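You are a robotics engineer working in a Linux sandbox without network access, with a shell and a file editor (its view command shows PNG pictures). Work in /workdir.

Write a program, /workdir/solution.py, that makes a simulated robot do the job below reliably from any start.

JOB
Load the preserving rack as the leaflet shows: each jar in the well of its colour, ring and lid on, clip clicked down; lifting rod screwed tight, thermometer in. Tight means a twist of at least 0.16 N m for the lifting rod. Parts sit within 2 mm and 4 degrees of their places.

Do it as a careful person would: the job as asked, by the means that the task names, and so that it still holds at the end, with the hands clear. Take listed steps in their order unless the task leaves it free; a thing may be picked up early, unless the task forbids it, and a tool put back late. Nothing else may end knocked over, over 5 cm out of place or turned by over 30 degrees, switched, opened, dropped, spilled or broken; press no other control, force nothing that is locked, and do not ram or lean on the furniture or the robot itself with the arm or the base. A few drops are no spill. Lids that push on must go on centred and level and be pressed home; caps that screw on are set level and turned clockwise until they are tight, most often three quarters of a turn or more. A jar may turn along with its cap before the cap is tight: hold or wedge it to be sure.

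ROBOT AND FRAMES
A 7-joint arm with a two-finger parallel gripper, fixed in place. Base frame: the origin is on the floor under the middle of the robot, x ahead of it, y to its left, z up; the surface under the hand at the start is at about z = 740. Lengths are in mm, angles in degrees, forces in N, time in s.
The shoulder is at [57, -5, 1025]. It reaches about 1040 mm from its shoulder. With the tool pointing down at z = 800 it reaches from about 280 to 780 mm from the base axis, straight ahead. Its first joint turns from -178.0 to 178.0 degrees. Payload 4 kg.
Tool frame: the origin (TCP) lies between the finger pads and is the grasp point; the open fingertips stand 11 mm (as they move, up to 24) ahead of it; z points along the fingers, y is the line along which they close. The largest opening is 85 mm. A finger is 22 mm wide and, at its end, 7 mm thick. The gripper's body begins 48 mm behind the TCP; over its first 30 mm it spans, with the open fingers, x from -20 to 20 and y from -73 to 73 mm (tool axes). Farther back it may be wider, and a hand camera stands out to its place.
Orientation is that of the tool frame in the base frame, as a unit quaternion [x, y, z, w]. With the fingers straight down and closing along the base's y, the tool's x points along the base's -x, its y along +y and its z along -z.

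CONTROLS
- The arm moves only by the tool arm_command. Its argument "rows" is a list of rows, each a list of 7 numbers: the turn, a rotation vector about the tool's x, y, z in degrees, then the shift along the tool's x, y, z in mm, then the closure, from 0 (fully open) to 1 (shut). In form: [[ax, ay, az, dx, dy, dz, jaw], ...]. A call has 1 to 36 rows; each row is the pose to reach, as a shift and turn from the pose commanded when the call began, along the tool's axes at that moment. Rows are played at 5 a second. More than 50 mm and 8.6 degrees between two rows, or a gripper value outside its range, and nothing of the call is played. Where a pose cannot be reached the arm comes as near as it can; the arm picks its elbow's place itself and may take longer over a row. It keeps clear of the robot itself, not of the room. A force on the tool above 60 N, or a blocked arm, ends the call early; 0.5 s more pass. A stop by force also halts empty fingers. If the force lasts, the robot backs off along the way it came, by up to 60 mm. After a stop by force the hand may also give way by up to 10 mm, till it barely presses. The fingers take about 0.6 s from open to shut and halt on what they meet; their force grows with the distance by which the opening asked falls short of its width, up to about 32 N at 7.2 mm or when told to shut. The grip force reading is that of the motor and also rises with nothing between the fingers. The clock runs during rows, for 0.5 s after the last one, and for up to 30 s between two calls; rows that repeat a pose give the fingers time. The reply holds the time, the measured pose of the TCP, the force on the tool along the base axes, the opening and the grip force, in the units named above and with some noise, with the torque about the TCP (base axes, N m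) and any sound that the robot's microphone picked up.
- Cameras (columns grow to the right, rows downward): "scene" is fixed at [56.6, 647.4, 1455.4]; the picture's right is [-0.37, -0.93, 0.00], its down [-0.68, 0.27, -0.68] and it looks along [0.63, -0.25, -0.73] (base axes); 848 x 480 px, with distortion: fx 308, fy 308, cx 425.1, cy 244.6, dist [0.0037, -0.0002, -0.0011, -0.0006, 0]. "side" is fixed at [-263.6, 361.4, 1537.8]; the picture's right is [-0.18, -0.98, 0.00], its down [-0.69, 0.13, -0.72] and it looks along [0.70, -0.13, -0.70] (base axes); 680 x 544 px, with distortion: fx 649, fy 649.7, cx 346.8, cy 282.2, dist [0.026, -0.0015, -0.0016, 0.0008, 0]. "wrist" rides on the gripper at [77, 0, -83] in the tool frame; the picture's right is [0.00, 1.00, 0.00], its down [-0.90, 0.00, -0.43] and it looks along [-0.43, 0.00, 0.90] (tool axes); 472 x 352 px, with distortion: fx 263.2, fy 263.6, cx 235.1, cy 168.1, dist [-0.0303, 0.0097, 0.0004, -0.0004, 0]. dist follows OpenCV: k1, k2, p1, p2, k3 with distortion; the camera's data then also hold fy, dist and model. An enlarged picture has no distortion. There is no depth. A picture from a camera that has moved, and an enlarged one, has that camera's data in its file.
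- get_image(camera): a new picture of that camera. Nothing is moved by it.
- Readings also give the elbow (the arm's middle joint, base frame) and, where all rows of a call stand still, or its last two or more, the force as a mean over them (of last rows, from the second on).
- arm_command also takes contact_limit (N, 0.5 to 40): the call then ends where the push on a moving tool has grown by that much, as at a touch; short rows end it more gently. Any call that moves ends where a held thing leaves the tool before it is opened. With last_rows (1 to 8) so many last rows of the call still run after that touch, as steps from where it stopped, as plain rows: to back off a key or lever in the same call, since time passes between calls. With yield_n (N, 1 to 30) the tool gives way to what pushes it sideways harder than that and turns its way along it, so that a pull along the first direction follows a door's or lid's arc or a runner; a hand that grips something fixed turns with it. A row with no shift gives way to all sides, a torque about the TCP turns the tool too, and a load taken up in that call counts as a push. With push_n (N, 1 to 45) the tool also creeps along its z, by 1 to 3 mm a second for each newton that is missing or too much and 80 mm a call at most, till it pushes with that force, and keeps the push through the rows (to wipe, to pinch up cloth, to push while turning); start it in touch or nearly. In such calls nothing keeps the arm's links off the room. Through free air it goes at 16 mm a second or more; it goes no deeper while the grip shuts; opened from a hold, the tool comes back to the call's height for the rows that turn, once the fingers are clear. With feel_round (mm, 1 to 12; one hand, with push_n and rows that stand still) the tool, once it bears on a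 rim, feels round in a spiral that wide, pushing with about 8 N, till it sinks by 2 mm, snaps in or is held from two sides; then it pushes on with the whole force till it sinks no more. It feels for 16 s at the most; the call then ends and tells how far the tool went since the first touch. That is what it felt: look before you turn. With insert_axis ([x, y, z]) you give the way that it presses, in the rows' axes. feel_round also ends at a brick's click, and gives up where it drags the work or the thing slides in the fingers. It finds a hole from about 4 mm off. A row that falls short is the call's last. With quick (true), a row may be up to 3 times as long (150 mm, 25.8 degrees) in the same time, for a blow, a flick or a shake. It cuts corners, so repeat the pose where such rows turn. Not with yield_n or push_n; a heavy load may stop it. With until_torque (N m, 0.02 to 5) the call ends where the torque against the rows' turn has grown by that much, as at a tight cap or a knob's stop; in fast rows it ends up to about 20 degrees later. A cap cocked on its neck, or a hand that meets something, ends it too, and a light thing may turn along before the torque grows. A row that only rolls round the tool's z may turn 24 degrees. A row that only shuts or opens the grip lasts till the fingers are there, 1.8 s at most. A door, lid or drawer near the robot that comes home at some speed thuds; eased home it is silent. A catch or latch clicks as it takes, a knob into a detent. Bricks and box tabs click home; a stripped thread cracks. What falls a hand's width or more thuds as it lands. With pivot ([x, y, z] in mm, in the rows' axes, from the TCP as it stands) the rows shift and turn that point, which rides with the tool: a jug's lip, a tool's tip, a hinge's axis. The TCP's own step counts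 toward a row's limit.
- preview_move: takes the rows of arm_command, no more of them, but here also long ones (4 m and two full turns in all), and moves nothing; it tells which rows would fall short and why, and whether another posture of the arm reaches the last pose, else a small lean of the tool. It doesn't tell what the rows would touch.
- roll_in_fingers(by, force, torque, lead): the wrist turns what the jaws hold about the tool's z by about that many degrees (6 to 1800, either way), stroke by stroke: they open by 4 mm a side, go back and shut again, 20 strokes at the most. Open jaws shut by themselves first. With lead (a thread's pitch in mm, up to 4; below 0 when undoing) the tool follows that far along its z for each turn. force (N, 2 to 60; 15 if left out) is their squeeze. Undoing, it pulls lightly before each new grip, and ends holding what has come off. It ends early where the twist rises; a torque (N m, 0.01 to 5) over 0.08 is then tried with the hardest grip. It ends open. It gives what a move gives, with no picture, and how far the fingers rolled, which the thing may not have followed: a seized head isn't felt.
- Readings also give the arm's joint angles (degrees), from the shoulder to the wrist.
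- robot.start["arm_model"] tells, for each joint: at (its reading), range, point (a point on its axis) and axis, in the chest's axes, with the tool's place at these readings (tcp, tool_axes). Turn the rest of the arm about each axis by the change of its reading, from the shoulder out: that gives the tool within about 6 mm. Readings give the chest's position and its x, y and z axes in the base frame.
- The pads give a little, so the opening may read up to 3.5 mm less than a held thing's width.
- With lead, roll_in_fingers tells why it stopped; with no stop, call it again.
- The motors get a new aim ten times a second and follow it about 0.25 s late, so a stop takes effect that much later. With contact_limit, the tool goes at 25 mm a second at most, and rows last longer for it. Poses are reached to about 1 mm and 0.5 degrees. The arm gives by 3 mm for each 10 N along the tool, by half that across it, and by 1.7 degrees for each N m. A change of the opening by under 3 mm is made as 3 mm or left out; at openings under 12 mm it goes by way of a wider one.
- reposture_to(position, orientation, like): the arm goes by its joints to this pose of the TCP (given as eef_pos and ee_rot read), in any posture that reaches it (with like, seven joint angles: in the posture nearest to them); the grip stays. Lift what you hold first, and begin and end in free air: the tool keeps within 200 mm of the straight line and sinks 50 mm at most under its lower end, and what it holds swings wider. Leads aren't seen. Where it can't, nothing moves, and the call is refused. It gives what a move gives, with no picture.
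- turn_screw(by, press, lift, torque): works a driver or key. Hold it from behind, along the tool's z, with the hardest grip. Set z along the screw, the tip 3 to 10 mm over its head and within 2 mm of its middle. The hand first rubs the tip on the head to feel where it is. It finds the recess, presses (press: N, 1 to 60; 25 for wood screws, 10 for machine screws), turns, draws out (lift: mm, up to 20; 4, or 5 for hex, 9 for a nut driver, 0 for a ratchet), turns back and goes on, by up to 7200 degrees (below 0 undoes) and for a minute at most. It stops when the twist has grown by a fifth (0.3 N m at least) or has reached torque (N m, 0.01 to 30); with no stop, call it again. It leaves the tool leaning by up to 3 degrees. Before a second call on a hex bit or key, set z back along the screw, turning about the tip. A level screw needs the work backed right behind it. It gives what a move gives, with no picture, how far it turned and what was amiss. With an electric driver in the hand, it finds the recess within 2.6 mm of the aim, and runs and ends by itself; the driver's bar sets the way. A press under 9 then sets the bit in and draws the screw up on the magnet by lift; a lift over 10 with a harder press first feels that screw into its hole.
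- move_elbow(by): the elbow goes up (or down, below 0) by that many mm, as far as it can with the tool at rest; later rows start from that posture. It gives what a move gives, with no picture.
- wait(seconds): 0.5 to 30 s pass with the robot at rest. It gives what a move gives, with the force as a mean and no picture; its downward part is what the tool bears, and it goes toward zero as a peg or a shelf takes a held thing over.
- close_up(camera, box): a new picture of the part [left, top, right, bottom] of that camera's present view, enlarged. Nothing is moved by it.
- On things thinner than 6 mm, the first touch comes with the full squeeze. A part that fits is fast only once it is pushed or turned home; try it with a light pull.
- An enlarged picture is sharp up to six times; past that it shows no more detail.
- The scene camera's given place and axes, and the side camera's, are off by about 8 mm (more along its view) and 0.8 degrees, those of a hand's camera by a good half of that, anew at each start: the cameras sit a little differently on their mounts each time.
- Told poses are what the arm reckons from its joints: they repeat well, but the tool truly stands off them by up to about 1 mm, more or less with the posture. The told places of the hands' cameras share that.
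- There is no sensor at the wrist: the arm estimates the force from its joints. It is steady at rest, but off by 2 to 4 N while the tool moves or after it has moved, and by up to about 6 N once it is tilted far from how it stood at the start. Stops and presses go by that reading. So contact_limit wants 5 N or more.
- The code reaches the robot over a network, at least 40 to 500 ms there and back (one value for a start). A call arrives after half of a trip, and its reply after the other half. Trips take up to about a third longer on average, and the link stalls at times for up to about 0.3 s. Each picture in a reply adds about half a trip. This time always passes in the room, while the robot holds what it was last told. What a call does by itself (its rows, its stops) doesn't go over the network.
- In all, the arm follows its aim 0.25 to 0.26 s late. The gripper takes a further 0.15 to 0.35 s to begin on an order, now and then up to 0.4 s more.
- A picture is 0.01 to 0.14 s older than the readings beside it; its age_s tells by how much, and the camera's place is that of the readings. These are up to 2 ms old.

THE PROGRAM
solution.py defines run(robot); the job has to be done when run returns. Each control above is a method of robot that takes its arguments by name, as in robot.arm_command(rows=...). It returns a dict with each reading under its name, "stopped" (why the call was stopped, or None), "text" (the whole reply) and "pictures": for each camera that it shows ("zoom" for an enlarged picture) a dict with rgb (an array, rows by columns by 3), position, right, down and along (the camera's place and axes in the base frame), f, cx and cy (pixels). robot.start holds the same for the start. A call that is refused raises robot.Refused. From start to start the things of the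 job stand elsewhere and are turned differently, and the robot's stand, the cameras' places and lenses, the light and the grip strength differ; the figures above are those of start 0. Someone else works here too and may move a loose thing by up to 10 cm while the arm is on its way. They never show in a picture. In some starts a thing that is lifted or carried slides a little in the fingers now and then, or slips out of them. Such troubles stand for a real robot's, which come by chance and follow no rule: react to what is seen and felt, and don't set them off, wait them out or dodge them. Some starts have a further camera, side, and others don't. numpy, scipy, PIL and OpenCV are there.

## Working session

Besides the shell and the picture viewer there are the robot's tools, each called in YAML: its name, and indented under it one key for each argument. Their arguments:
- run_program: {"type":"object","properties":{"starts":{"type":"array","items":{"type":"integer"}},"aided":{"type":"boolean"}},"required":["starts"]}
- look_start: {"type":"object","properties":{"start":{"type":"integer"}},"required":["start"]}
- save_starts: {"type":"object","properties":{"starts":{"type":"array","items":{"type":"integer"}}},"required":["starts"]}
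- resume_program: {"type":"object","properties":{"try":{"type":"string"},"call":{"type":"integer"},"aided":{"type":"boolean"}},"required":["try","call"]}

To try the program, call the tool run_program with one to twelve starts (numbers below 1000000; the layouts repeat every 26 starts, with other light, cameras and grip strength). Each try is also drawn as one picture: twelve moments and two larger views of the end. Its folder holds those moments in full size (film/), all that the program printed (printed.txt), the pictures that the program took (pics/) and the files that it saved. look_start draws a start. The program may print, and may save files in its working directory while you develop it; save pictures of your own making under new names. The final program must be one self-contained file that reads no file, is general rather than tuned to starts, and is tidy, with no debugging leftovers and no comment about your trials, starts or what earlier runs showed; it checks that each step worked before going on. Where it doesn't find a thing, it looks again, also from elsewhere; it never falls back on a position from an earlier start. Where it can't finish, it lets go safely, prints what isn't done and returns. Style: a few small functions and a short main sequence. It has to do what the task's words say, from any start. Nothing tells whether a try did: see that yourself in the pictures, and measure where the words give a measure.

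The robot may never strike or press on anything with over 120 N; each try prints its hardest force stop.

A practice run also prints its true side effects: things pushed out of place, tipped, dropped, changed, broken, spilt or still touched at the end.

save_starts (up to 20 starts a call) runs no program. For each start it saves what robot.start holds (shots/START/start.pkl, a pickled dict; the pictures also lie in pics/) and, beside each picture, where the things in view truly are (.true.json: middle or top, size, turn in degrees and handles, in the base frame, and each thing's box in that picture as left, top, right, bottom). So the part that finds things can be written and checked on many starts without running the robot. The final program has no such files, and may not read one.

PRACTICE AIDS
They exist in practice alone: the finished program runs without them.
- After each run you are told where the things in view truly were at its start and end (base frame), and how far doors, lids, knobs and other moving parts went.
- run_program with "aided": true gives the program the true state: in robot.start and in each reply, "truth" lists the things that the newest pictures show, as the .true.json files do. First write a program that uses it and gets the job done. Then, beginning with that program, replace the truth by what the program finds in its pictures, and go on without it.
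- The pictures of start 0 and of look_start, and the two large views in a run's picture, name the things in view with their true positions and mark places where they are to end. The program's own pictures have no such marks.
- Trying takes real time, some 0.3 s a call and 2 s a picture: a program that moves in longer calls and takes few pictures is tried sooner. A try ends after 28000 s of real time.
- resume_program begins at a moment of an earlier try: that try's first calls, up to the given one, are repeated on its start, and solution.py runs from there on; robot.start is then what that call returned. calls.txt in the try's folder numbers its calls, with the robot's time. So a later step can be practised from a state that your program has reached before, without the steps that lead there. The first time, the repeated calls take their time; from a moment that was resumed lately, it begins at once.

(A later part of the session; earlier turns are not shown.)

View /workdir/tmp/m.png

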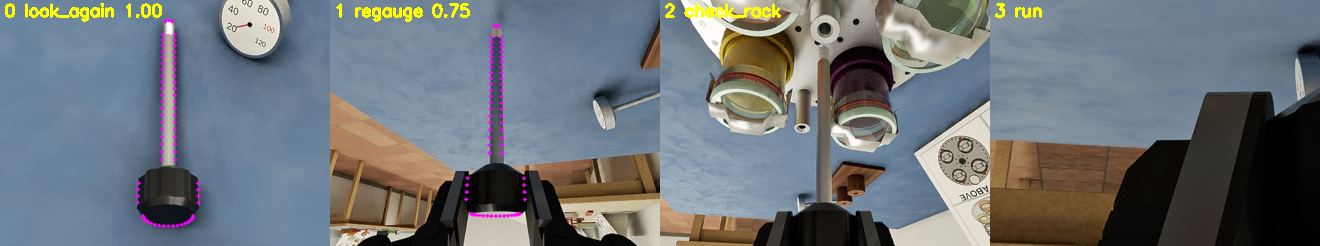

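```bash
cd /workdir; wc -l src/*.py; cat src/a_base.py src/b_arm.py
```

```text
   86 src/a_base.py
  232 src/b_arm.py
  214 src/c_parts.py
  220 src/d_see.py
  164 src/e_bench.py
  338 src/f_hand.py
  244 src/g_job.py
   44 src/x_collect.py
   88 src/x_dev.py
   14 src/x_run.py
    7 src/x_survey.py
   14 src/x_t.py
 1665 total
"""Loads the preserving rack: jars, rings, lids, clips, lifting rod and thermometer.

Lengths are in mm and angles in degrees. A pose is a 4 x 4 matrix in the base frame.
"""
import itertools
from dataclasses import dataclass, field

import cv2
import numpy as np
from scipy.spatial import cKDTree
from scipy.spatial.transform import Rotation

TABLE = 740.0
X, Y, Z = np.eye(3)


class Trouble(Exception):
    """A step did not work."""


# ---------------------------------------------------------------- geometry

def unit(v):
    return v / np.maximum(np.linalg.norm(v, axis=-1, keepdims=True), 1e-9)


def heading(angle):
    a = np.radians(angle)
    return np.stack([np.cos(a), np.sin(a), 0 * a], -1)


def bearing(v):
    return np.degrees(np.arctan2(v[1], v[0]))


def wrap(angle, period=360):
    return (angle + period / 2) % period - period / 2


def between(u, v):
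    return np.degrees(np.arccos(np.clip(unit(u) @ unit(v), -1, 1)))


def apart(p, q):
    """Distance as seen from above."""
    return np.linalg.norm((p - q)[..., :2], axis=-1)


def shift(v):
    pose = np.eye(4)
    pose[:3, 3] = v
    return pose


def turn(vector):
    pose = np.eye(4)
    pose[:3, :3] = Rotation.from_rotvec(np.array(vector, float), degrees=True).as_matrix()
    return pose


def turn_of(pose):
    return Rotation.from_matrix(pose[:3, :3]).as_rotvec(degrees=True)


def swing(u, v):
    """The least turn that takes direction u to direction v."""
    return turn(unit(np.cross(u, v)) * between(u, v))


def at(pose):
    return pose[:3, 3]


def carry(pose, points):
    return np.asarray(points, float) @ pose[:3, :3].T + at(pose)


def flat(place, angle=0.0):
    return shift(place) @ turn(Z * angle)


def about(point, rotation):
    return shift(point) @ rotation @ shift(-point)


inverse = np.linalg.inv


# ---------------------------------------------------------------- the arm

SHOULDER = np.array([60.0, 0.0, 1025.0])
UPPER_ARM, FOREARM, HAND = 420.8, 314.4, 309.5
WIDE = 85.0
DOWN = turn(X * 180)


def tool(place, facing, tilt=0.0):
    """The hand pointing down, its camera toward `facing`, its fingers tilted that way."""
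    return flat(place, facing) @ turn(-Y * tilt) @ DOWN


def radial(place):
    """Distance and bearing of a place from the shoulder."""
    return apart(place, SHOULDER), bearing(place - SHOULDER)


def polar(distance, angle, height):
    return SHOULDER * [1, 1, 0] + distance * heading(angle) + Z * height


def wrist_angles(pose):
    """Joints 4 to 7 with the elbow up, or None where the pose is out of reach."""
    wrist = at(pose) - HAND * pose[:3, 2] - SHOULDER
    cosine = (wrist @ wrist - UPPER_ARM ** 2 - FOREARM ** 2) / (2 * UPPER_ARM * FOREARM)
    if not -0.79 < cosine < 0.975:
        return None
    elbow = np.arccos(cosine)
    pitch = (np.arctan2(np.hypot(*wrist[:2]), wrist[2]) + elbow
             - np.arctan2(FOREARM * np.sin(elbow), UPPER_ARM + FOREARM * cosine))
    forearm = turn(Z * bearing(wrist)) @ turn(Y * np.degrees(pitch))
    m = forearm[:3, :3].T @ pose[:3, :3] @ np.diag([-1, -1, 1])
    q5, q6 = -bearing(m[:, 2]), between(m[:, 2], Z)
    q7 = -bearing(m[2] * [-1, 1, 1])
    if abs(q5) > 115:
        q5, q6, q7 = wrap(q5 + 180), -q6, wrap(q7 + 180)
    return (np.degrees(elbow), q5, q6, q7) if abs(q6) < 110 else None


def strain(pose):
    """How awkward a pose is for the arm: 0 is easy, infinite is out of reach."""
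    angles = wrist_angles(pose)
    if angles is None:
        return np.inf
    q4, q5, q6, q7 = angles
    excess = [(28 - q4) / 12, (q4 - 130) / 15, (abs(q5) - 75) / 30, min(25 - q6, 40) / 15,
              (q6 - 95) / 15, (abs(q7) - 125) / 25]
    return np.maximum(excess, 0).sum() + abs(q7) / 400


def fingertip(opening):
    """How far the fingertips stand ahead of the TCP."""
    return np.sqrt(57 ** 2 - max(opening / 2 - 6.3, 0) ** 2) - 32.8


def hand_boxes(opening):
    """Low and high corners of boxes round the half of the hand with y > 0, pads first."""
    t, h = fingertip(opening), opening / 2
    return np.array([
        [(-11, h, t - 6), (11, h + 7.5, t)], [(-11, h, t - 24), (11, h + 14, t - 6)],
        [(-14, h, t - 38), (14, h + 22, t - 24)], [(-20, h, t - 62), (20, h + 34, t - 38)],
        [(-20, 0, -105), (20, max(h + 34, 66), min(t - 62, -48))], [(-38, 0, -145), (38, 42, -82)],
        [(-46, 0, -360), (46, 46, -145)], [(-56, 0, -124), (-30, 18, -85)],
        [(38, 0, -130), (98, 16, -84)], [(30, 0, -169), (77, 46, -142)]], float)


def corners(boxes):
    picks = np.array(list(itertools.product((0, 1), repeat=3)))
    return boxes[:, picks, [0, 1, 2]]


def box_gap(points, boxes):
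    gaps = np.maximum(boxes[:, 0] - points[:, None], points[:, None] - boxes[:, 1]).max(2)
    return gaps.min(initial=100.0)


def hand_gap(pose, opening, obstacles):
    """Room between the hand and the nearest of the obstacle points."""
    local = carry(inverse(pose), obstacles)
    local[:, 1] = abs(local[:, 1])
    near = (abs(local[:, 0]) < 130) & (local[:, 1] < 110) & (local[:, 2] < 60)
    return box_gap(local[near], hand_boxes(opening))


def hand_bottom(pose, opening):
    points = corners(hand_boxes(opening)).reshape(-1, 3)
    return carry(pose, np.vstack([points, points * [1, -1, 1]]))[:, 2].min()


def to_polar(pose, roll_hint):
    """Distance, bearing, height, the fingers' lean and their roll, as seen from the shoulder."""
    distance, angle = radial(at(pose))
    local = turn(-Z * angle) @ pose
    lean = swing(-Z, local[:3, 2])
    roll = bearing((inverse(lean) @ local)[:3, 0])
    return np.array([distance, angle, pose[2, 3], *turn_of(lean)[:2],
                     roll_hint + wrap(roll - roll_hint)])


def from_polar(c):
    return flat(polar(*c[:3]), c[1]) @ turn([c[3], c[4], 0]) @ turn(Z * c[5]) @ DOWN


def sampled(waypoints, pace):
    """Poses along polar waypoints, at most `pace` times a row's limits apart."""
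    poses = []
    for a, b in zip(waypoints, waypoints[1:]):
        d = abs(b - a)
        length = np.linalg.norm([d[0], np.radians(d[1]) * max(a[0], b[0]), d[2]])
        angle = np.hypot(np.hypot(d[3], d[4]), max(d[1], abs(b[1] - a[1] + b[5] - a[5])))
        count = int(np.ceil(max(length / 45, angle / 7.2) / pace - 0.01))
        poses += [from_polar(a + (b - a) * (i + 1) / count) for i in range(count)]
    return poses or [from_polar(waypoints[-1])]


def routes(a, b, pace):
    """Ways between two polar poses, from the most direct to the highest."""
    for level in TABLE + np.array([0, 130, 170, 220, 270, 330]):
        raised = [np.r_[c[:2], max(c[2], level), c[3:]] for c in (a, b)]
        drawn_in = [np.r_[min(c[0], 540), c[1:3], 0, 0, c[5]] for c in raised]
        for via in (raised, [raised[0], *drawn_in, raised[1]], drawn_in):
            yield sampled([a, *via, b], pace)


class Arm:
    """Moves the hand and keeps the latest readings."""

    def __init__(self, robot):
        self.robot = robot
        self.reading = robot.start
        self.opening = min(robot.start["width"], WIDE)
        self.load = None
        self.snaps = 0

    @property
    def pose(self):
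        rotation = Rotation.from_quat(self.reading["ee_rot"]).as_rotvec(degrees=True)
        return shift(self.reading["eef_pos"]) @ turn(rotation)

    @property
    def width(self):
        return self.reading["width"]

    def call(self, control, **arguments):
        self.reading = {**self.reading, **getattr(self.robot, control)(**arguments)}
        self.snaps += "snap" in self.reading["text"]
        return self.reading

    def rows(self, start, poses):
        rows, last = [], np.zeros(3)
        for step in (inverse(start) @ pose for pose in poses):
            short = turn_of(step)
            last = min(short, short - 360 * unit(short), key=lambda v: np.linalg.norm(v - last))
            rows.append([*last.tolist(), *at(step).tolist(), 1 - self.opening / WIDE])
        return rows

    def follow(self, poses, **limits):
        """Plays the poses; tells whether something stopped the arm."""
        start = self.pose
        for i in range(0, len(poses), 36):
            if self.call("arm_command", rows=self.rows(start, poses[i:i + 36]), **limits)["stopped"]:
                return True
            start = poses[i:i + 36][-1]
        return False

    def line(self, goal, step=20.0, **limits):
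        start = self.pose
        change = inverse(start) @ goal
        count = int(max(np.linalg.norm(at(change)) / step, np.linalg.norm(turn_of(change)) / 6)) + 1
        return self.follow([start @ shift(at(change) * s) @ turn(turn_of(change) * s)
                            for s in np.arange(1, count + 1) / count], **limits)

    def nudge(self, way, **limits):
        return self.line(shift(way) @ self.pose, **limits)

    def grip(self, opening):
        self.opening = float(np.clip(opening, 0, WIDE))
        self.follow([self.pose] * 4)

    def can_follow(self, poses):
        picks = np.unique(np.linspace(0, len(poses) - 1, 36).round().astype(int))
        rows = self.rows(self.pose, [poses[i] for i in picks])
        try:
            return "would fall short" not in self.robot.preview_move(rows=rows)["text"]
        except self.robot.Refused:
            return False

    def room(self, pose, obstacles):
        """Room round the hand and its load at a pose."""
        opening = max(self.opening, self.width)
        gap = min(hand_gap(pose, opening, obstacles), hand_bottom(pose, opening) - TABLE)
        if self.load:
            held, box = pose @ self.load.pose, self.load.bounds[None]
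            gap = min(gap, box_gap(carry(inverse(held), obstacles), box),
                      carry(held, corners(box)[0])[:, 2].min() - TABLE)
        return gap

    def plan(self, goal, obstacles, then=()):
        """A free path to the goal from which the poses in `then` can be reached, or None."""
        if wrist_angles(goal) is None:
            return None
        margin = min(22, self.room(self.pose, obstacles) - 2, self.room(goal, obstacles) - 2)

        def is_free(path):
            return all(map(wrist_angles, path[3:])) and all(self.room(p, obstacles) > margin for p in path)

        start, roll = to_polar(self.pose, self.reading["joint angles"][6]), wrist_angles(goal)[3]
        for roll in [r for r in (roll, roll - 360, roll + 360) if abs(r) < 200]:
            paths = filter(is_free, routes(start, to_polar(goal, roll), 0.7 if self.load else 1))
            for path in itertools.islice(paths, 4):
                if self.can_follow([*path, *then]):
                    return path
        return None

    def straighten(self):
        """Brings the arm into its plain, elbow-up posture, high over the table."""
        angle = np.clip(radial(at(self.pose))[1], -80, 80)
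        goal = tool(polar(450, angle, TABLE + 290), angle)
        q4, _, q6, _ = wrist_angles(goal)
        self.call("reposture_to", position=at(goal).tolist(),
                  orientation=Rotation.from_matrix(goal[:3, :3]).as_quat().tolist(),
                  like=[float(q) for q in (angle, 180 - q4 - q6, 0, q4, 0, q6, 0)])

    def travel(self, goal, obstacles, then=()):
        path = self.plan(goal, obstacles, then)
        if path is None:
            raise Trouble("no free way for the arm")
        if self.follow(path):
            raise Trouble("the arm was stopped on its way")
```

```bash
cd /workdir; cat src/c_parts.py src/d_see.py
```

```text
# ---------------------------------------------------------------- shapes of the things
# An edge is a row of 12 numbers: point, tangent, a direction to the outside, and the tint
# (weights of log red, green and blue) in which the inside stands out from the outside.

LIGHT = np.array([0.5, 0.4, 0.1])
WARM = np.array([0.7, 0.0, -0.7])
PALE = np.array([0.9, 0.2, -0.5])
BLACK = -0.35 * LIGHT
SHADE = np.array([0.1, -0.2, -0.9])
RED = np.array([0.7, -0.7, 0.0])
COLOURS = {"purple": np.array([0.6, -0.78, 0.18]), "green": np.array([0.25, 0.55, -0.8]),
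           "orange": np.array([0.65, 0.11, -0.76]), "yellow": np.array([0.46, 0.35, -0.81])}
BLUE = np.array([-0.18, 0.0, 0.18])
WELLS = {"purple": 45, "green": 135, "orange": 225, "yellow": 315}
WELL_CIRCLE, TUBE = 66.5, np.array([88.0, 0.0, 52.0])
RAIL_END = 95.0
CLIP_HALF = [(11, 19), (16, 9), (27, 9), (28.7, 6.5), (28.7, -10.5), (27.3, -14.2), (30.7, -18.8)]
CLIP_LINE = np.array([(-x, 0, z) for x, z in CLIP_HALF[::-1]] + [(x, 0, z) for x, z in CLIP_HALF])


def edges(points, tangents, outward, tint):
    return np.hstack(np.broadcast_arrays(points, tangents, outward, tint)).astype(float)


def circle(centre, radius, tint, count=32, side=1):
    out = heading(np.arange(count) * 360 / count)
    return edges(centre + radius * out, np.cross(Z, out), side * out, tint)


def band(centre, inner, outer, tint, count=32):
    return np.vstack([circle(centre, outer, tint, count), circle(centre, inner, tint, count, -1)])


def segment(a, b, outward, tint, count):
    a, b = np.array(a, float), np.array(b, float)
    return edges(a + np.outer((np.arange(count) + 0.5) / count, b - a), unit(b - a), outward, tint)


def rectangle(length, width, z, tint, count=10):
    ends = [np.array([x * length / 2, y * width / 2, z]) for x, y in ((1, 1), (-1, 1), (-1, -1), (1, -1))]
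    return np.vstack([segment(a, b, unit(np.cross(b - a, Z)), tint, count)
                      for a, b in zip(ends, ends[1:] + ends[:1])])


def flanks(eye, radius, low, high, tint, count):
    """The two sides of a cylinder round z as seen from the eye."""
    spread = np.degrees(np.arccos(min(1.0, radius / np.hypot(*eye[:2]))))
    sides = heading(bearing(eye) + np.array([spread, -spread]))
    return np.vstack([segment(radius * s + Z * low, radius * s + Z * high, s, tint, count) for s in sides])


def rim(eye, radius, z, facing, tint, count=32):
    """The part of a cylinder's end that lies on its outline; `facing` is 1 at the top, else -1."""
    e = circle(Z * z, radius, tint, count)
    sight = eye - e[:, :3]
    keep = ((sight * e[:, 6:9]).sum(1) > 0) != (sight[:, 2] * facing > 0)
    e[:, 6:9] += facing * Z
    return e[keep]


def jar_outline(eye, tint):
    parts = [rim(eye, 24.5, 47, 1, tint), rim(eye, 24.4, 3.5, -1, tint)]
    if np.hypot(*eye[:2]) > 0.15 * abs(eye[2]) + 24:
        parts.append(flanks(eye, 24.5, 3.5, 47, tint, 5))
    return np.vstack(parts)


def ring_outline(eye):
    ring = band(Z, 22.5, 26.6, RED)
    tab = [segment((28, y, 1), (36, y, 1), Y * y, 1.1 * RED, 4) for y in (-6, 6)]
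    return np.vstack([ring[ring[:, 0] < 25.8], *tab, segment((36.5, -6, 1), (36.5, 6, 1), X, 1.1 * RED, 4)])


def lid_outline(eye):
    return band(Z * 12, 23.4, 26.6, LIGHT)


def clip_outline(eye):
    """From its side a clip shows its bright cut edge, from above the outline of its strip."""
    parts = []
    for a, b in zip(CLIP_LINE, CLIP_LINE[1:]):
        normal, count = unit(np.cross(b - a, Y)), int(np.linalg.norm(b - a) / 5) + 1
        for s in (1, -1):
            if abs(eye[1]) > abs(eye[2]):
                offset = Y * 8 * np.sign(eye[1]) + 0.6 * s * normal
                parts.append(segment(a + offset, b + offset, s * normal, LIGHT, count))
            elif normal @ unit(eye - a) > 0.3 and min(a[2], b[2]) > -11:
                parts.append(segment(a + Y * 8 * s, b + Y * 8 * s, Y * s, PALE, 2 * count))
    for s in (1, -1):
        if abs(eye[1]) < abs(eye[2]):
            x, z = (30.7, -18.8) if eye[0] * s > 40 else (28.3, 8)
            parts.append(segment((x * s, -7, z), (x * s, 7, z), X * s, PALE, 8))
    return np.vstack(parts)


def rod_outline(eye):
    return np.vstack([flanks(eye, 3.7, -118, -18, PALE, 20), flanks(eye, 15.4, -7, 8, BLACK, 4),
                      rim(eye, 12.5, 13, 1, BLACK), rim(eye, 3, -125, -1, PALE, 8)])


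def thermometer_outline(eye):
    return np.vstack([flanks(eye, 2.75, -98, -22, PALE, 18), flanks(eye, 19.3, -3, 4, WARM, 4),
                      rim(eye, 19.3, 6.5, 1, WARM), rim(eye, 1, -107.5, -1, PALE, 8)])


def tip_outline(radius, length):
    """The lower part of a stick that is held upright over the table."""
    return lambda eye: np.vstack([flanks(eye, radius, 8 - length, 60 - length, SHADE, 14),
                                  rim(eye, 3 * radius - 7.5, -length, -1, 1.1 * SHADE, 12)])


def rack_outline(eye):
    wells = [band(WELL_CIRCLE * heading(WELLS[c]) + Z * 18, 25.5, 31, COLOURS[c], 12) for c in WELLS]
    return np.vstack([*wells, circle(Z * 7, 105, PALE, 24)])


def rack_marks(eye):
    """The rack's dark holes, which show its place more sharply than its wells do."""
    outer = [97.1 * heading(a) for a in range(0, 360, 10)]
    inner = [25 * heading(a) for a in range(0, 360, 45)]
    return np.vstack([circle(p + Z * 7, 2, -LIGHT, 6) for p in outer + inner])


def leaflet_outline(eye):
    sides = [segment((0, 211 * s, 2), (20, 211 * s, 37), Y * s, PALE, 6) for s in (1, -1)]
    return np.vstack([segment((0, -211, 2), (0, 211, 2), -X, PALE, 30), *sides])


def grid(corner, *sides, pitch=5.0):
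    """Points over the line, face or block that the sides span."""
    spans = [np.outer(np.linspace(0, 1, int(np.linalg.norm(s) / pitch) + 2), s) for s in sides]
    return np.array([corner + sum(p) for p in itertools.product(*spans)])


def drum(centre, radius, low, high):
    """Points over the side and the ends of a cylinder."""
    rings = [(radius, z) for z in np.linspace(low, high, int((high - low) / 6) + 2)]
    rings += [(r, z) for r in np.arange(radius - 8, 0, -8) for z in (low, high)]
    return np.vstack([circle(centre + Z * z, r, Z, int(r * 1.3) + 4)[:, :3] for r, z in rings])


@dataclass(eq=False)
class Kind:
    """What a kind of thing looks like and how it may lie on the table."""
    name: str
    outline: callable
    body: np.ndarray
    rests: tuple = (np.eye(4),)
    turns: range = range(1)             # the headings that a search tries
    pitch: float = 1.0                  # the search's grid
    probe: tuple = (1.5, 2.0)           # how far inside and outside of an edge it compares
    colours: tuple = ("grey",)
    slack: tuple = (20, 20, 0, 0, 0, 10)  # how freely a fit shifts and turns it
    twins: range = range(1)             # turns about its z that leave it the same
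    sure: float = 0.5                   # the match from which it counts as found


O = np.zeros(3)
ROUND = range(0, 360, 15)
STICK = dict(turns=range(0, 360, 3), pitch=1.5, probe=(2.7, 3), slack=(20, 20, 4, 0, 4, 10), twins=ROUND)
PLANK = dict(turns=range(0, 180, 4), pitch=3.0, probe=(5, 6), colours=("orange", "yellow"))
JARS = {c: Kind(f"{c} jar", lambda eye, c=c: jar_outline(eye, 0.85 * COLOURS[c] + 0.15 * WARM),
                np.vstack([drum(O, 25, 0, 50), drum(O, 27, 50, 56), drum(O, 22.5, 56, 64)]), pitch=2.5,
                probe=(11, 7), colours=(c,), slack=(20, 20, 0, 0, 0, 0), twins=ROUND, sure=0.35)
        for c in WELLS}
RING = Kind("ring", ring_outline, np.vstack([circle(Z, 26.6, Z)[:, :3], grid(X * 27 - Y * 6, X * 9.5, Y * 12)]),
            (shift(Z * 15), np.eye(4)), range(0, 360, 10), 1.25, colours=("orange", "purple"))
LID = Kind("lid", lid_outline, drum(O, 27, 0, 12), slack=(20, 20, 0, 0, 0, 0), twins=ROUND)
CLIP = Kind("clip", clip_outline,
            np.vstack([grid(a - Y * 8, b - a, Y * 16, pitch=6) for a, b in zip(CLIP_LINE, CLIP_LINE[1:])]),
            (shift(Z * 8) @ turn(X * 90), shift(Z * 19)), range(0, 360, 4), probe=(0.6, 2.2),
            twins=range(0, 360, 180))
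ROD = Kind("lifting rod", rod_outline, np.vstack([drum(O, 4, -125, -14), drum(O, 15.5, -14, 13)]),
           (shift(Z * 15.8) @ turn(Y * 84.5),), **STICK)
THERMOMETER = Kind("thermometer", thermometer_outline, np.vstack([drum(O, 3, -107.5, -6), drum(O, 21, -6, 6)]),
                   (shift(Z * 20.6) @ turn(Y * 80),), **STICK)
RACK = Kind("rack", rack_outline,
            np.vstack([drum(O, 105, 6, 7), drum(O, 10.5, 7, 26), drum(TUBE * [1, 1, 0], 7, 7, 52)]
                      + [circle(WELL_CIRCLE * heading(a) + Z * 23, 30, Z)[:, :3] for a in WELLS.values()]),
            turns=range(0, 360, 4), pitch=2.0, probe=(2.5, 4), colours=("grey", *COLOURS))
BOARD = Kind("ring board", lambda eye: rectangle(192, 152, 3, WARM),
             np.vstack([grid(np.array([-96, -76, 6]), X * 192, Y * 152, pitch=7)]
                       + [grid(np.array([-RAIL_END, y - 2.75, 15]), X * 2 * RAIL_END, Y * 5.5, pitch=6)
                          for y in (-55, -30, 30, 55)]), **PLANK)
STAND = Kind("stand", lambda eye: rectangle(140, 80, 3, WARM),
             np.vstack([grid(np.array([-70, -40, 6]), X * 140, Y * 80), drum(X * 30, 16, 6, 40),
                        drum(-X * 30, 16, 6, 40)]), **PLANK)
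LEAFLET = Kind("leaflet", leaflet_outline,
               np.vstack([grid(-Y * 212, Y * 424, np.array([152, 0, 274]), pitch=9),
                          grid(-Y * 212 + Z * 3, Y * 424, X * 165, pitch=12)]),
               turns=range(-90, 120, 2), pitch=4.0, probe=(5, 8))


@dataclass(eq=False)
class Thing:
    kind: Kind
    pose: np.ndarray
    match: float = 1.0                  # the share of its edges that the pictures bear out
    views: list = field(default_factory=list)
    seated: bool = False

    @property
    def place(self):
        return at(self.pose)

    @property
    def points(self):
        return carry(self.pose, self.kind.body)

    @property
    def bounds(self):
        return np.array([self.kind.body.min(0), self.kind.body.max(0)])


# ---------------------------------------------------------------- seeing

def camera_pose(picture):
    pose = shift(picture["position"])
    pose[:3, :3] = np.transpose([picture[axis] for axis in ("right", "down", "along")])
    return pose


class View:
    """An undistorted picture in log colours, blank where the fingers hide the scene."""

    def __init__(self, picture, hand, opening, correction):
        self.told = camera_pose(picture)
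        self.pose = self.told @ correction
        self.focal, self.middle = picture["f"], np.array([picture["cx"], picture["cy"]])
        self.colours = np.log(cv2.GaussianBlur(np.float32(picture["rgb"]), (0, 0), 0.6) + 12)
        for box in corners(hand_boxes(opening)[:4]):
            for side in (1, -1):
                self.hide(carry(hand, box * [1, side, 1]))

    @property
    def eye(self):
        return at(self.pose)

    def project(self, points):
        local = (points - self.eye) @ self.pose[:3, :3]
        return local[..., :2] / np.maximum(local[..., 2:], 1) * self.focal + self.middle

    def hide(self, points):
        outline = cv2.convexHull(np.int32(self.project(points).clip(-20000, 20000)))
        cv2.fillConvexPoly(self.colours, outline, [np.nan] * 3)

    def sample(self, points):
        """Colours at a two-dimensional array of points."""
        return cv2.remap(self.colours, np.float32(self.project(points)), None, cv2.INTER_LINEAR,
                         borderValue=[np.nan] * 3)

    def ground(self, pixels, height):
        rays = np.c_[(pixels - self.middle) / self.focal, np.ones(len(pixels))] @ self.pose[:3, :3].T
        return self.eye + rays * (height - self.eye[2]) / np.minimum(rays[:, 2:], -0.3)

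    def field(self, height, pitch):
        """A level grid of points that covers the picture."""
        rows, columns = self.colours.shape[:2]
        seen = self.ground(np.array([(0, 0), (columns, 0), (0, rows), (columns, rows)]), height)
        xs, ys = (np.arange(seen[:, i].min(), seen[:, i].max(), pitch) for i in (0, 1))
        return np.stack(np.broadcast_arrays(xs[None], ys[:, None], height), -1)


def placed_edges(outline, pose, eye):
    """Points, outward directions square to the line of sight, and tints of a thing's edges."""
    e = outline(carry(inverse(pose), eye))
    points, tangents, outward = carry(pose, e[:, :3]), e[:, 3:6] @ pose[:3, :3].T, e[:, 6:9] @ pose[:3, :3].T
    normals = unit(np.cross(tangents, points - eye))
    return points, normals * np.sign((normals * outward).sum(1, keepdims=True)), e[:, 9:]


def edge_offsets(view, outline, pose, reach):
    """For each edge point in view: how far out and how plainly the picture has that edge."""
    points, normals, tints = placed_edges(outline, pose, view.eye)
    pixel = np.linalg.norm(at(pose) - view.eye) / view.focal
    gap = max(0.9 * pixel, reach / 6, 0.3)
    count = int(np.ceil(3 * max(reach, 2 * pixel) / gap))
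    steps = np.arange(-count - 3, count + 4) * gap / 3
    profile = (view.sample(points[:, None] + steps[:, None] * normals[:, None]) * tints[:, None]).sum(2)
    contrast, steps = profile[:, :-6] - profile[:, 6:], steps[3:-3]
    seen = np.isfinite(contrast).all(1)
    contrast = contrast[seen]
    best = (np.tanh(2 * contrast) * (1 - 0.4 * (steps / steps[-1]) ** 2) + 0.5 * contrast).argmax(1)
    peak = np.maximum(contrast - 0.7 * contrast[np.arange(len(best)), best, None], 0)
    peak *= abs(steps - steps[best, None]) < 1.1 * gap
    offsets = ((peak + 1e-9) * steps).sum(1) / (peak + 1e-9).sum(1)
    plain = np.clip(contrast[np.arange(len(best)), best] / 0.12 - 0.25, 0, 1)
    return points[seen], normals[seen], offsets, plain, np.full(len(best), pixel), tints[seen, 0]


def motion_rows(frame, points, normals):
    """How each edge moves outward with a shift along and a turn about the frame's axes."""
    return np.hstack([normals @ frame[:3, :3], np.radians(np.cross(points - at(frame), normals)) @ frame[:3, :3]])


def robust_step(rows, offsets, weights, slack, scale):
    rows = rows * slack
    step = np.zeros(rows.shape[1])
    for _ in range(6):
        w = weights / (1 + ((rows @ step - offsets) / scale) ** 2) / scale ** 2
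        step = np.linalg.solve(rows.T @ (rows * w[:, None]) + 4 * np.eye(len(step)), rows.T @ (w * offsets))
    return step * slack


def small_move(step):
    return shift(step[:3]) @ turn(step[3:6])


def level_frame(pose):
    """Upright axes at a thing, x along its length."""
    along = pose[:3, 0] if abs(pose[2, 0]) < 0.7 else pose[:3, 2]
    return flat(at(pose), bearing(along))


def fit(kind, pose, views, reach=5.0, slack=None, frame=None, outline=None):
    """The thing drawn onto its edges in the views. Blur may swell the edges by about a pixel."""
    slack, outline = np.r_[kind.slack if slack is None else slack, 0.5], outline or kind.outline
    for reach in (reach, reach, *np.geomspace(reach, min(reach, 1.5), 4)):
        found = [edge_offsets(view, outline, pose, reach) for view in views]
        points, normals, offsets, plain, pixel, groups = map(np.concatenate, zip(*found))
        axes = level_frame(pose) if frame is None else frame
        rows, tolerance = np.c_[motion_rows(axes, points, normals), pixel], 0.4 + 0.7 * pixel
        step = robust_step(rows, offsets, plain, slack, np.maximum(tolerance / 2, reach / 3))
        pose = axes @ small_move(step) @ inverse(axes) @ pose
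    agree = plain * (abs(rows @ step - offsets) < tolerance)
    names, counts = np.unique(outline(carry(inverse(pose), views[0].eye))[:, 9], return_counts=True)
    shares = [agree[groups == n].sum() / max((groups == n).sum(), 0.6 * c) for n, c in zip(names, counts)]
    return Thing(kind, pose, np.prod(shares) ** (1 / len(shares)), views)


def colour_names(thing):
    """The names that fit the colour just inside the thing's upper edges."""
    samples = [np.full(3, np.nan)]
    for view in thing.views:
        points, normals, _ = placed_edges(thing.kind.outline, thing.pose, view.eye)
        inside = (points - thing.kind.probe[0] * normals)[points[:, 2] > np.median(points[:, 2]) - 3]
        samples += [c - c.mean() for c in view.sample(inside[None])[0]]
    hue = np.nanmedian(samples, 0) if np.isfinite(samples).any() else O
    nearest = min(COLOURS, key=lambda c: between(hue, COLOURS[c]))
    return {name for name, fits in (("grey", np.linalg.norm(hue) < 0.26),
                                    (nearest, hue @ COLOURS[nearest] > 0.15)) if fits}


def guesses(kind, rest, view, count):
    """The likeliest poses of a kind of thing in one view, by trying all places and headings."""
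    points, normals, tints = placed_edges(kind.outline, rest, Z * 1e4 + X)
    keep = np.linspace(0, len(points) - 1, min(len(points), 56)).astype(int)
    points, normals, tints = points[keep], normals[keep], tints[keep]
    places = view.field(TABLE + np.median(points[:, 2]), kind.pitch)
    colours, (height, width) = view.sample(places), places.shape[:2]
    pad = int((np.hypot(*points.T[:2]).max() + 10) / kind.pitch)
    layers = {}
    for tint in set(map(tuple, tints)):
        level = np.pad((colours @ tint - 4 * sum(tint)) * 40 + 128, pad, constant_values=np.nan).clip(1, 254)
        layers[tint] = np.uint8(np.nan_to_num(level, nan=0)), np.uint8(np.nan_to_num(level, nan=255))
    best, angles = np.zeros((height, width), np.uint8), np.zeros((height, width), np.int16)
    cap = 9
    for angle in kind.turns:
        inner, outer = ((carry(turn(Z * angle), points + d * normals)[:, :2] / kind.pitch).round().astype(int)
                        + pad for d in (-kind.probe[0], kind.probe[1]))
        total = np.zeros((height, width), np.uint16)
        for (ax, ay), (bx, by), tint in zip(inner, outer, map(tuple, tints)):
            step = cv2.subtract(layers[tint][0][ay:ay + height, ax:ax + width],
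                                layers[tint][1][by:by + height, bx:bx + width])
            total += cv2.threshold(step, cap, cap, cv2.THRESH_TRUNC)[1]
        total = cv2.convertScaleAbs(total, alpha=100 / cap / len(points))
        angles[total > best] = angle
        best = cv2.max(best, total)
    found = []
    for _ in range(count):
        _, score, _, (x, y) = cv2.minMaxLoc(best)
        if score > 45:
            found.append((score, flat(places[y, x] * [1, 1, 0] + Z * TABLE, angles[y, x]) @ rest))
        cv2.circle(best, (x, y), int(18 / kind.pitch), 0, -1)
    return found


def calibrate(rack, views):
    """The true seat of the hand camera, as a correction, and the rack's pose along with it."""
    pose, correction = rack.pose, np.eye(4)
    slack = np.array([10, 10, 0, 0, 0, 3, 5, 5, 5, 1, 1, 1])
    for outline, reach in [(rack_outline, r) for r in (10, 10, 6, 3, 2)] + [(rack_marks, 1.2)] * 3:
        found, rows = [edge_offsets(v, outline, pose, reach) for v in views], []
        for view, (points, normals, *_) in zip(views, found):
            rows.append(np.hstack([motion_rows(pose, points, normals), -motion_rows(view.pose, points, normals)]))
        _, _, offsets, plain, *_ = map(np.concatenate, zip(*found))
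        step = robust_step(np.vstack(rows), offsets, plain, slack, reach / 3)
        pose, correction = pose @ small_move(step), correction @ small_move(step[6:])
        for view in views:
            view.pose = view.told @ correction
    return correction, Thing(RACK, pose, np.mean(plain * (abs(offsets) < 1)))


def colour_cast(views):
    """How the colour of the table, the bluest thing in the views, differs from its plain blue."""
    colours = np.vstack([view.colours[::8, ::8].reshape(-1, 3) for view in views])
    table = np.median(colours[colours @ WARM < np.nanpercentile(colours @ WARM, 35)], 0)
    return table - table.mean() - BLUE


def table_outline(views, known=None):
    """The convex outline of the blue table top, as far as it is known and seen."""
    points = [] if known is None else [known[:, 0]]
    for view in views:
        blue = cv2.erode(np.uint8(view.colours @ WARM < -0.14), np.ones((7, 7)))
        points.append(view.ground(np.argwhere(blue[::4, ::4])[:, ::-1] * 4, TABLE)[:, :2])
    return cv2.convexHull(np.float32(np.vstack(points)))


def depth_in(outline, place):
    return cv2.pointPolygonTest(outline, (float(place[0]), float(place[1])), True)


def seeing(views, place):
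    return [v for v in views if np.isfinite(v.sample(place[None, None])).all()]


def locate(kind, views, allowed, count):
    """Things of a kind in the views at places that are allowed, the best first."""
    hints = [g for view in views for rest in kind.rests for g in guesses(kind, rest, view, count + 2)]
    tried, found = [], []
    for _, pose in sorted(hints, key=lambda g: -g[0]):
        if len(tried) < 10 * count + 10 and allowed(at(pose)) and all(abs(pose - p).max() > 0.2 and (
                apart(at(pose), at(p)) > 6 or abs(pose - p)[:3, :3].max() > 0.2) for p in tried):
            tried.append(pose)
            found.append(fit(kind, pose, seeing(views, at(pose)) or views, 2 * kind.pitch + 3))
    things = []
    for thing in sorted(found, key=lambda t: -t.match):
        if (allowed(thing.place) and all(apart(thing.place, t.place) > 25 for t in things)
                and colour_names(thing) & set(kind.colours)):
            things.append(thing)
    return things
```

```bash
cd /workdir; cat src/e_bench.py
```

```text
# ---------------------------------------------------------------- the workplace

STOCK = {**dict.fromkeys([BOARD, STAND, *JARS.values(), ROD, THERMOMETER], 1), RING: 4, LID: 4, CLIP: 4}
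SIGHT = 14.5                            # the camera's clearest line of sight, from the tool's z


class Bench:
    """The arm, its camera, and what is known of the things on the table."""

    def __init__(self, robot):
        self.arm = Arm(robot)
        self.lens = robot.start["pictures"]["wrist"]
        self.mount = inverse(self.arm.pose) @ camera_pose(self.lens)
        self.correction, self.cast = np.eye(4), O
        self.table, self.things = None, []
        self.held = None                # the thing in the fingers, and the grasp
        self.sweeps = 0
        self.surveyed = self.rack_known = False

    def of(self, kind):
        return [t for t in self.things if t.kind is kind]

    def loose(self, kind):
        return [t for t in self.of(kind) if not t.seated]

    @property
    def rack(self):
        return self.of(RACK)[0].pose

    def on_rack(self, things):
        return [t for t in things if t.kind in STOCK and apart(t.place, at(self.rack)) < 100]

    def on_table(self, place):
        """Whether a loose thing could be there."""
        x, y, _ = carry(inverse(self.of(LEAFLET)[0].pose), place)
        return (depth_in(self.table, place) > 0 and apart(place, at(self.rack)) > 100
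                and not (x > 0 and abs(y) < 205))

    def obstacles(self, *but):
        return np.vstack([np.empty((0, 3))] + [t.points for t in self.things if t not in but])

    def picture(self, points, margin=10):
        """An enlarged wrist picture that takes in the points."""
        local = carry(inverse(self.arm.pose @ self.mount @ self.correction), points)
        pixels = local[:, :2] / local[:, 2:].clip(30) * self.lens["f"] + [self.lens["cx"], self.lens["cy"]]
        size = np.array(self.lens["rgb"].shape[1::-1])
        margin = margin * self.lens["f"] / local[:, 2].clip(30).mean()
        low = (pixels.min(0) - margin).clip(0, size - 60)
        high = (pixels.max(0) + margin).clip(low + 60, size)
        reply = self.arm.robot.close_up(camera="wrist", box=[int(v) for v in (*low, *high)])
        view = View(reply["pictures"]["zoom"], self.arm.pose, self.arm.width, self.correction)
        view.colours -= self.cast
        return view

    def look(self, place, radius, distance=410, side=0.0, slant=None, offset=O):
        """Moves the camera over a place and takes a picture; none where it can't get there."""
        reach, angle = radial(place + offset)
        slant = np.clip((reach - 620) / 14, 0, 35) if slant is None else slant
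        pose = tool(O, angle + side, slant + SIGHT)
        sight = heading(angle + side) * np.sin(np.radians(slant)) - Z * np.cos(np.radians(slant))
        goal = shift(place + offset - distance * sight - at(pose @ self.mount)) @ pose
        path = self.arm.plan(goal, self.obstacles())
        if path is None or self.arm.follow(path):
            return []
        return [self.picture(circle(place, radius, Z)[:, :3], 0)]


def find_table(bench):
    angles = sorted(range(-60, 101, 40), reverse=bool(radial(at(bench.arm.pose))[1] > 20))
    views = [v for a in angles for v in bench.look(polar(660, a, TABLE), 600, 455, slant=20)]
    if not views:
        raise Trouble("the table was not seen")
    bench.cast = colour_cast(views)
    for view in views:
        view.colours -= bench.cast
    bench.table = table_outline(views)


def sweep(bench):
    """Close views that cover the table within the arm's reach, from other places each time."""
    views, stagger = [], bench.sweeps * 0.38 % 1
    bench.sweeps += 1
    for i, reach in enumerate(np.array([330, 510, 690, 860]) + 60 * stagger):
        step = np.degrees(200 / reach)
        for angle in np.arange(step * stagger - 90, 120, step)[::(-1) ** i]:
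            if depth_in(bench.table, polar(reach, angle, TABLE)) > -45:
                views += bench.look(polar(reach, angle, TABLE), 175)
    bench.table = table_outline(views, bench.table)
    return views


def find_fixture(bench, kind, views, depth):
    """The one thing of a kind that stands at least `depth` from the table's edge."""
    found = bench.of(kind) + locate(kind, views, lambda p: depth_in(bench.table, p) > depth, 1)
    if not found:
        raise Trouble(f"the {kind.name} was not found")
    return max(found, key=lambda thing: thing.match)


def find_rack(bench, views):
    """Finds the rack and the leaflet, and sets the camera true by the rack."""
    rack, leaflet = find_fixture(bench, RACK, views, 80), find_fixture(bench, LEAFLET, views, 100)
    load = [thing for thing in bench.things if thing.seated]
    bench.things = [t for t in bench.things if t.kind is not LEAFLET] + [leaflet]
    middle, across = rack.place + Z * 10, heading(radial(rack.place)[1] + 90)
    close = [v for s in (-150, 150) for v in bench.look(middle, 110, 330, offset=across * s)]
    for distance, side, slant in ((300, 90, 10), (230, 120, -SIGHT), (230, 0, -SIGHT), (230, -120, -SIGHT),
                                  (300, -90, 10)):
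        close += bench.look(middle, 110, distance, side, slant)
    for view, thing in itertools.product(close, load):
        view.hide(carry(rack.pose @ inverse(bench.rack), thing.points))
    correction, rack = calibrate(rack, close)
    if rack.match < 0.4:
        raise Trouble("the rack was not seen clearly")
    for thing in load:
        thing.pose = rack.pose @ inverse(bench.rack) @ thing.pose
    for view in views:
        view.pose = view.told @ correction
    leaflet.pose = fit(LEAFLET, leaflet.pose, views, 10).pose
    bench.things = [t for t in bench.things if t.kind is not RACK] + [rack]
    bench.correction, bench.rack_known = correction, True


def check_rack(bench):
    """Sees by its holes whether the rack still stands where it did."""
    view = bench.picture(bench.of(RACK)[0].points, 0)
    for thing in bench.on_rack(bench.things):
        view.hide(thing.points)
    view.hide(carry(bench.arm.pose, bench.arm.load.points))
    plain = edge_offsets(view, rack_marks, bench.rack, 1.5)[3]
    if len(plain) > 40 and plain.mean() < 0.2:
        bench.of(RACK)[0].match, bench.rack_known = 0.3, False
        raise Trouble("the rack has moved")


def add_things(bench, kind, views):
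    """Adds what the views show of a kind's missing things; tells whether all are known then."""
    def is_new(place):
        return bench.on_table(place) and all(apart(place, t.place) > 25 for t in bench.of(kind))

    missing = STOCK[kind] - len(bench.of(kind))
    if missing:
        bench.things += [t for t in locate(kind, views, is_new, missing) if t.match > kind.sure][:missing]
    return len(bench.of(kind)) == STOCK[kind]


def survey(bench):
    """Finds the table and the rack where they are not known, and all that is not yet on the rack."""
    bench.arm.straighten()
    if bench.table is None:
        find_table(bench)
    views = sweep(bench)
    if not bench.rack_known:
        find_rack(bench, views)
    bench.things = bench.of(RACK) + bench.of(LEAFLET) + bench.on_rack(bench.things)
    for again in range(3):
        views = sweep(bench) if again else views
        for view in views:
            view.hide(bench.of(LEAFLET)[0].points)
        if all([add_things(bench, kind, views) for kind in STOCK]):
            break
    bench.surveyed = True
```

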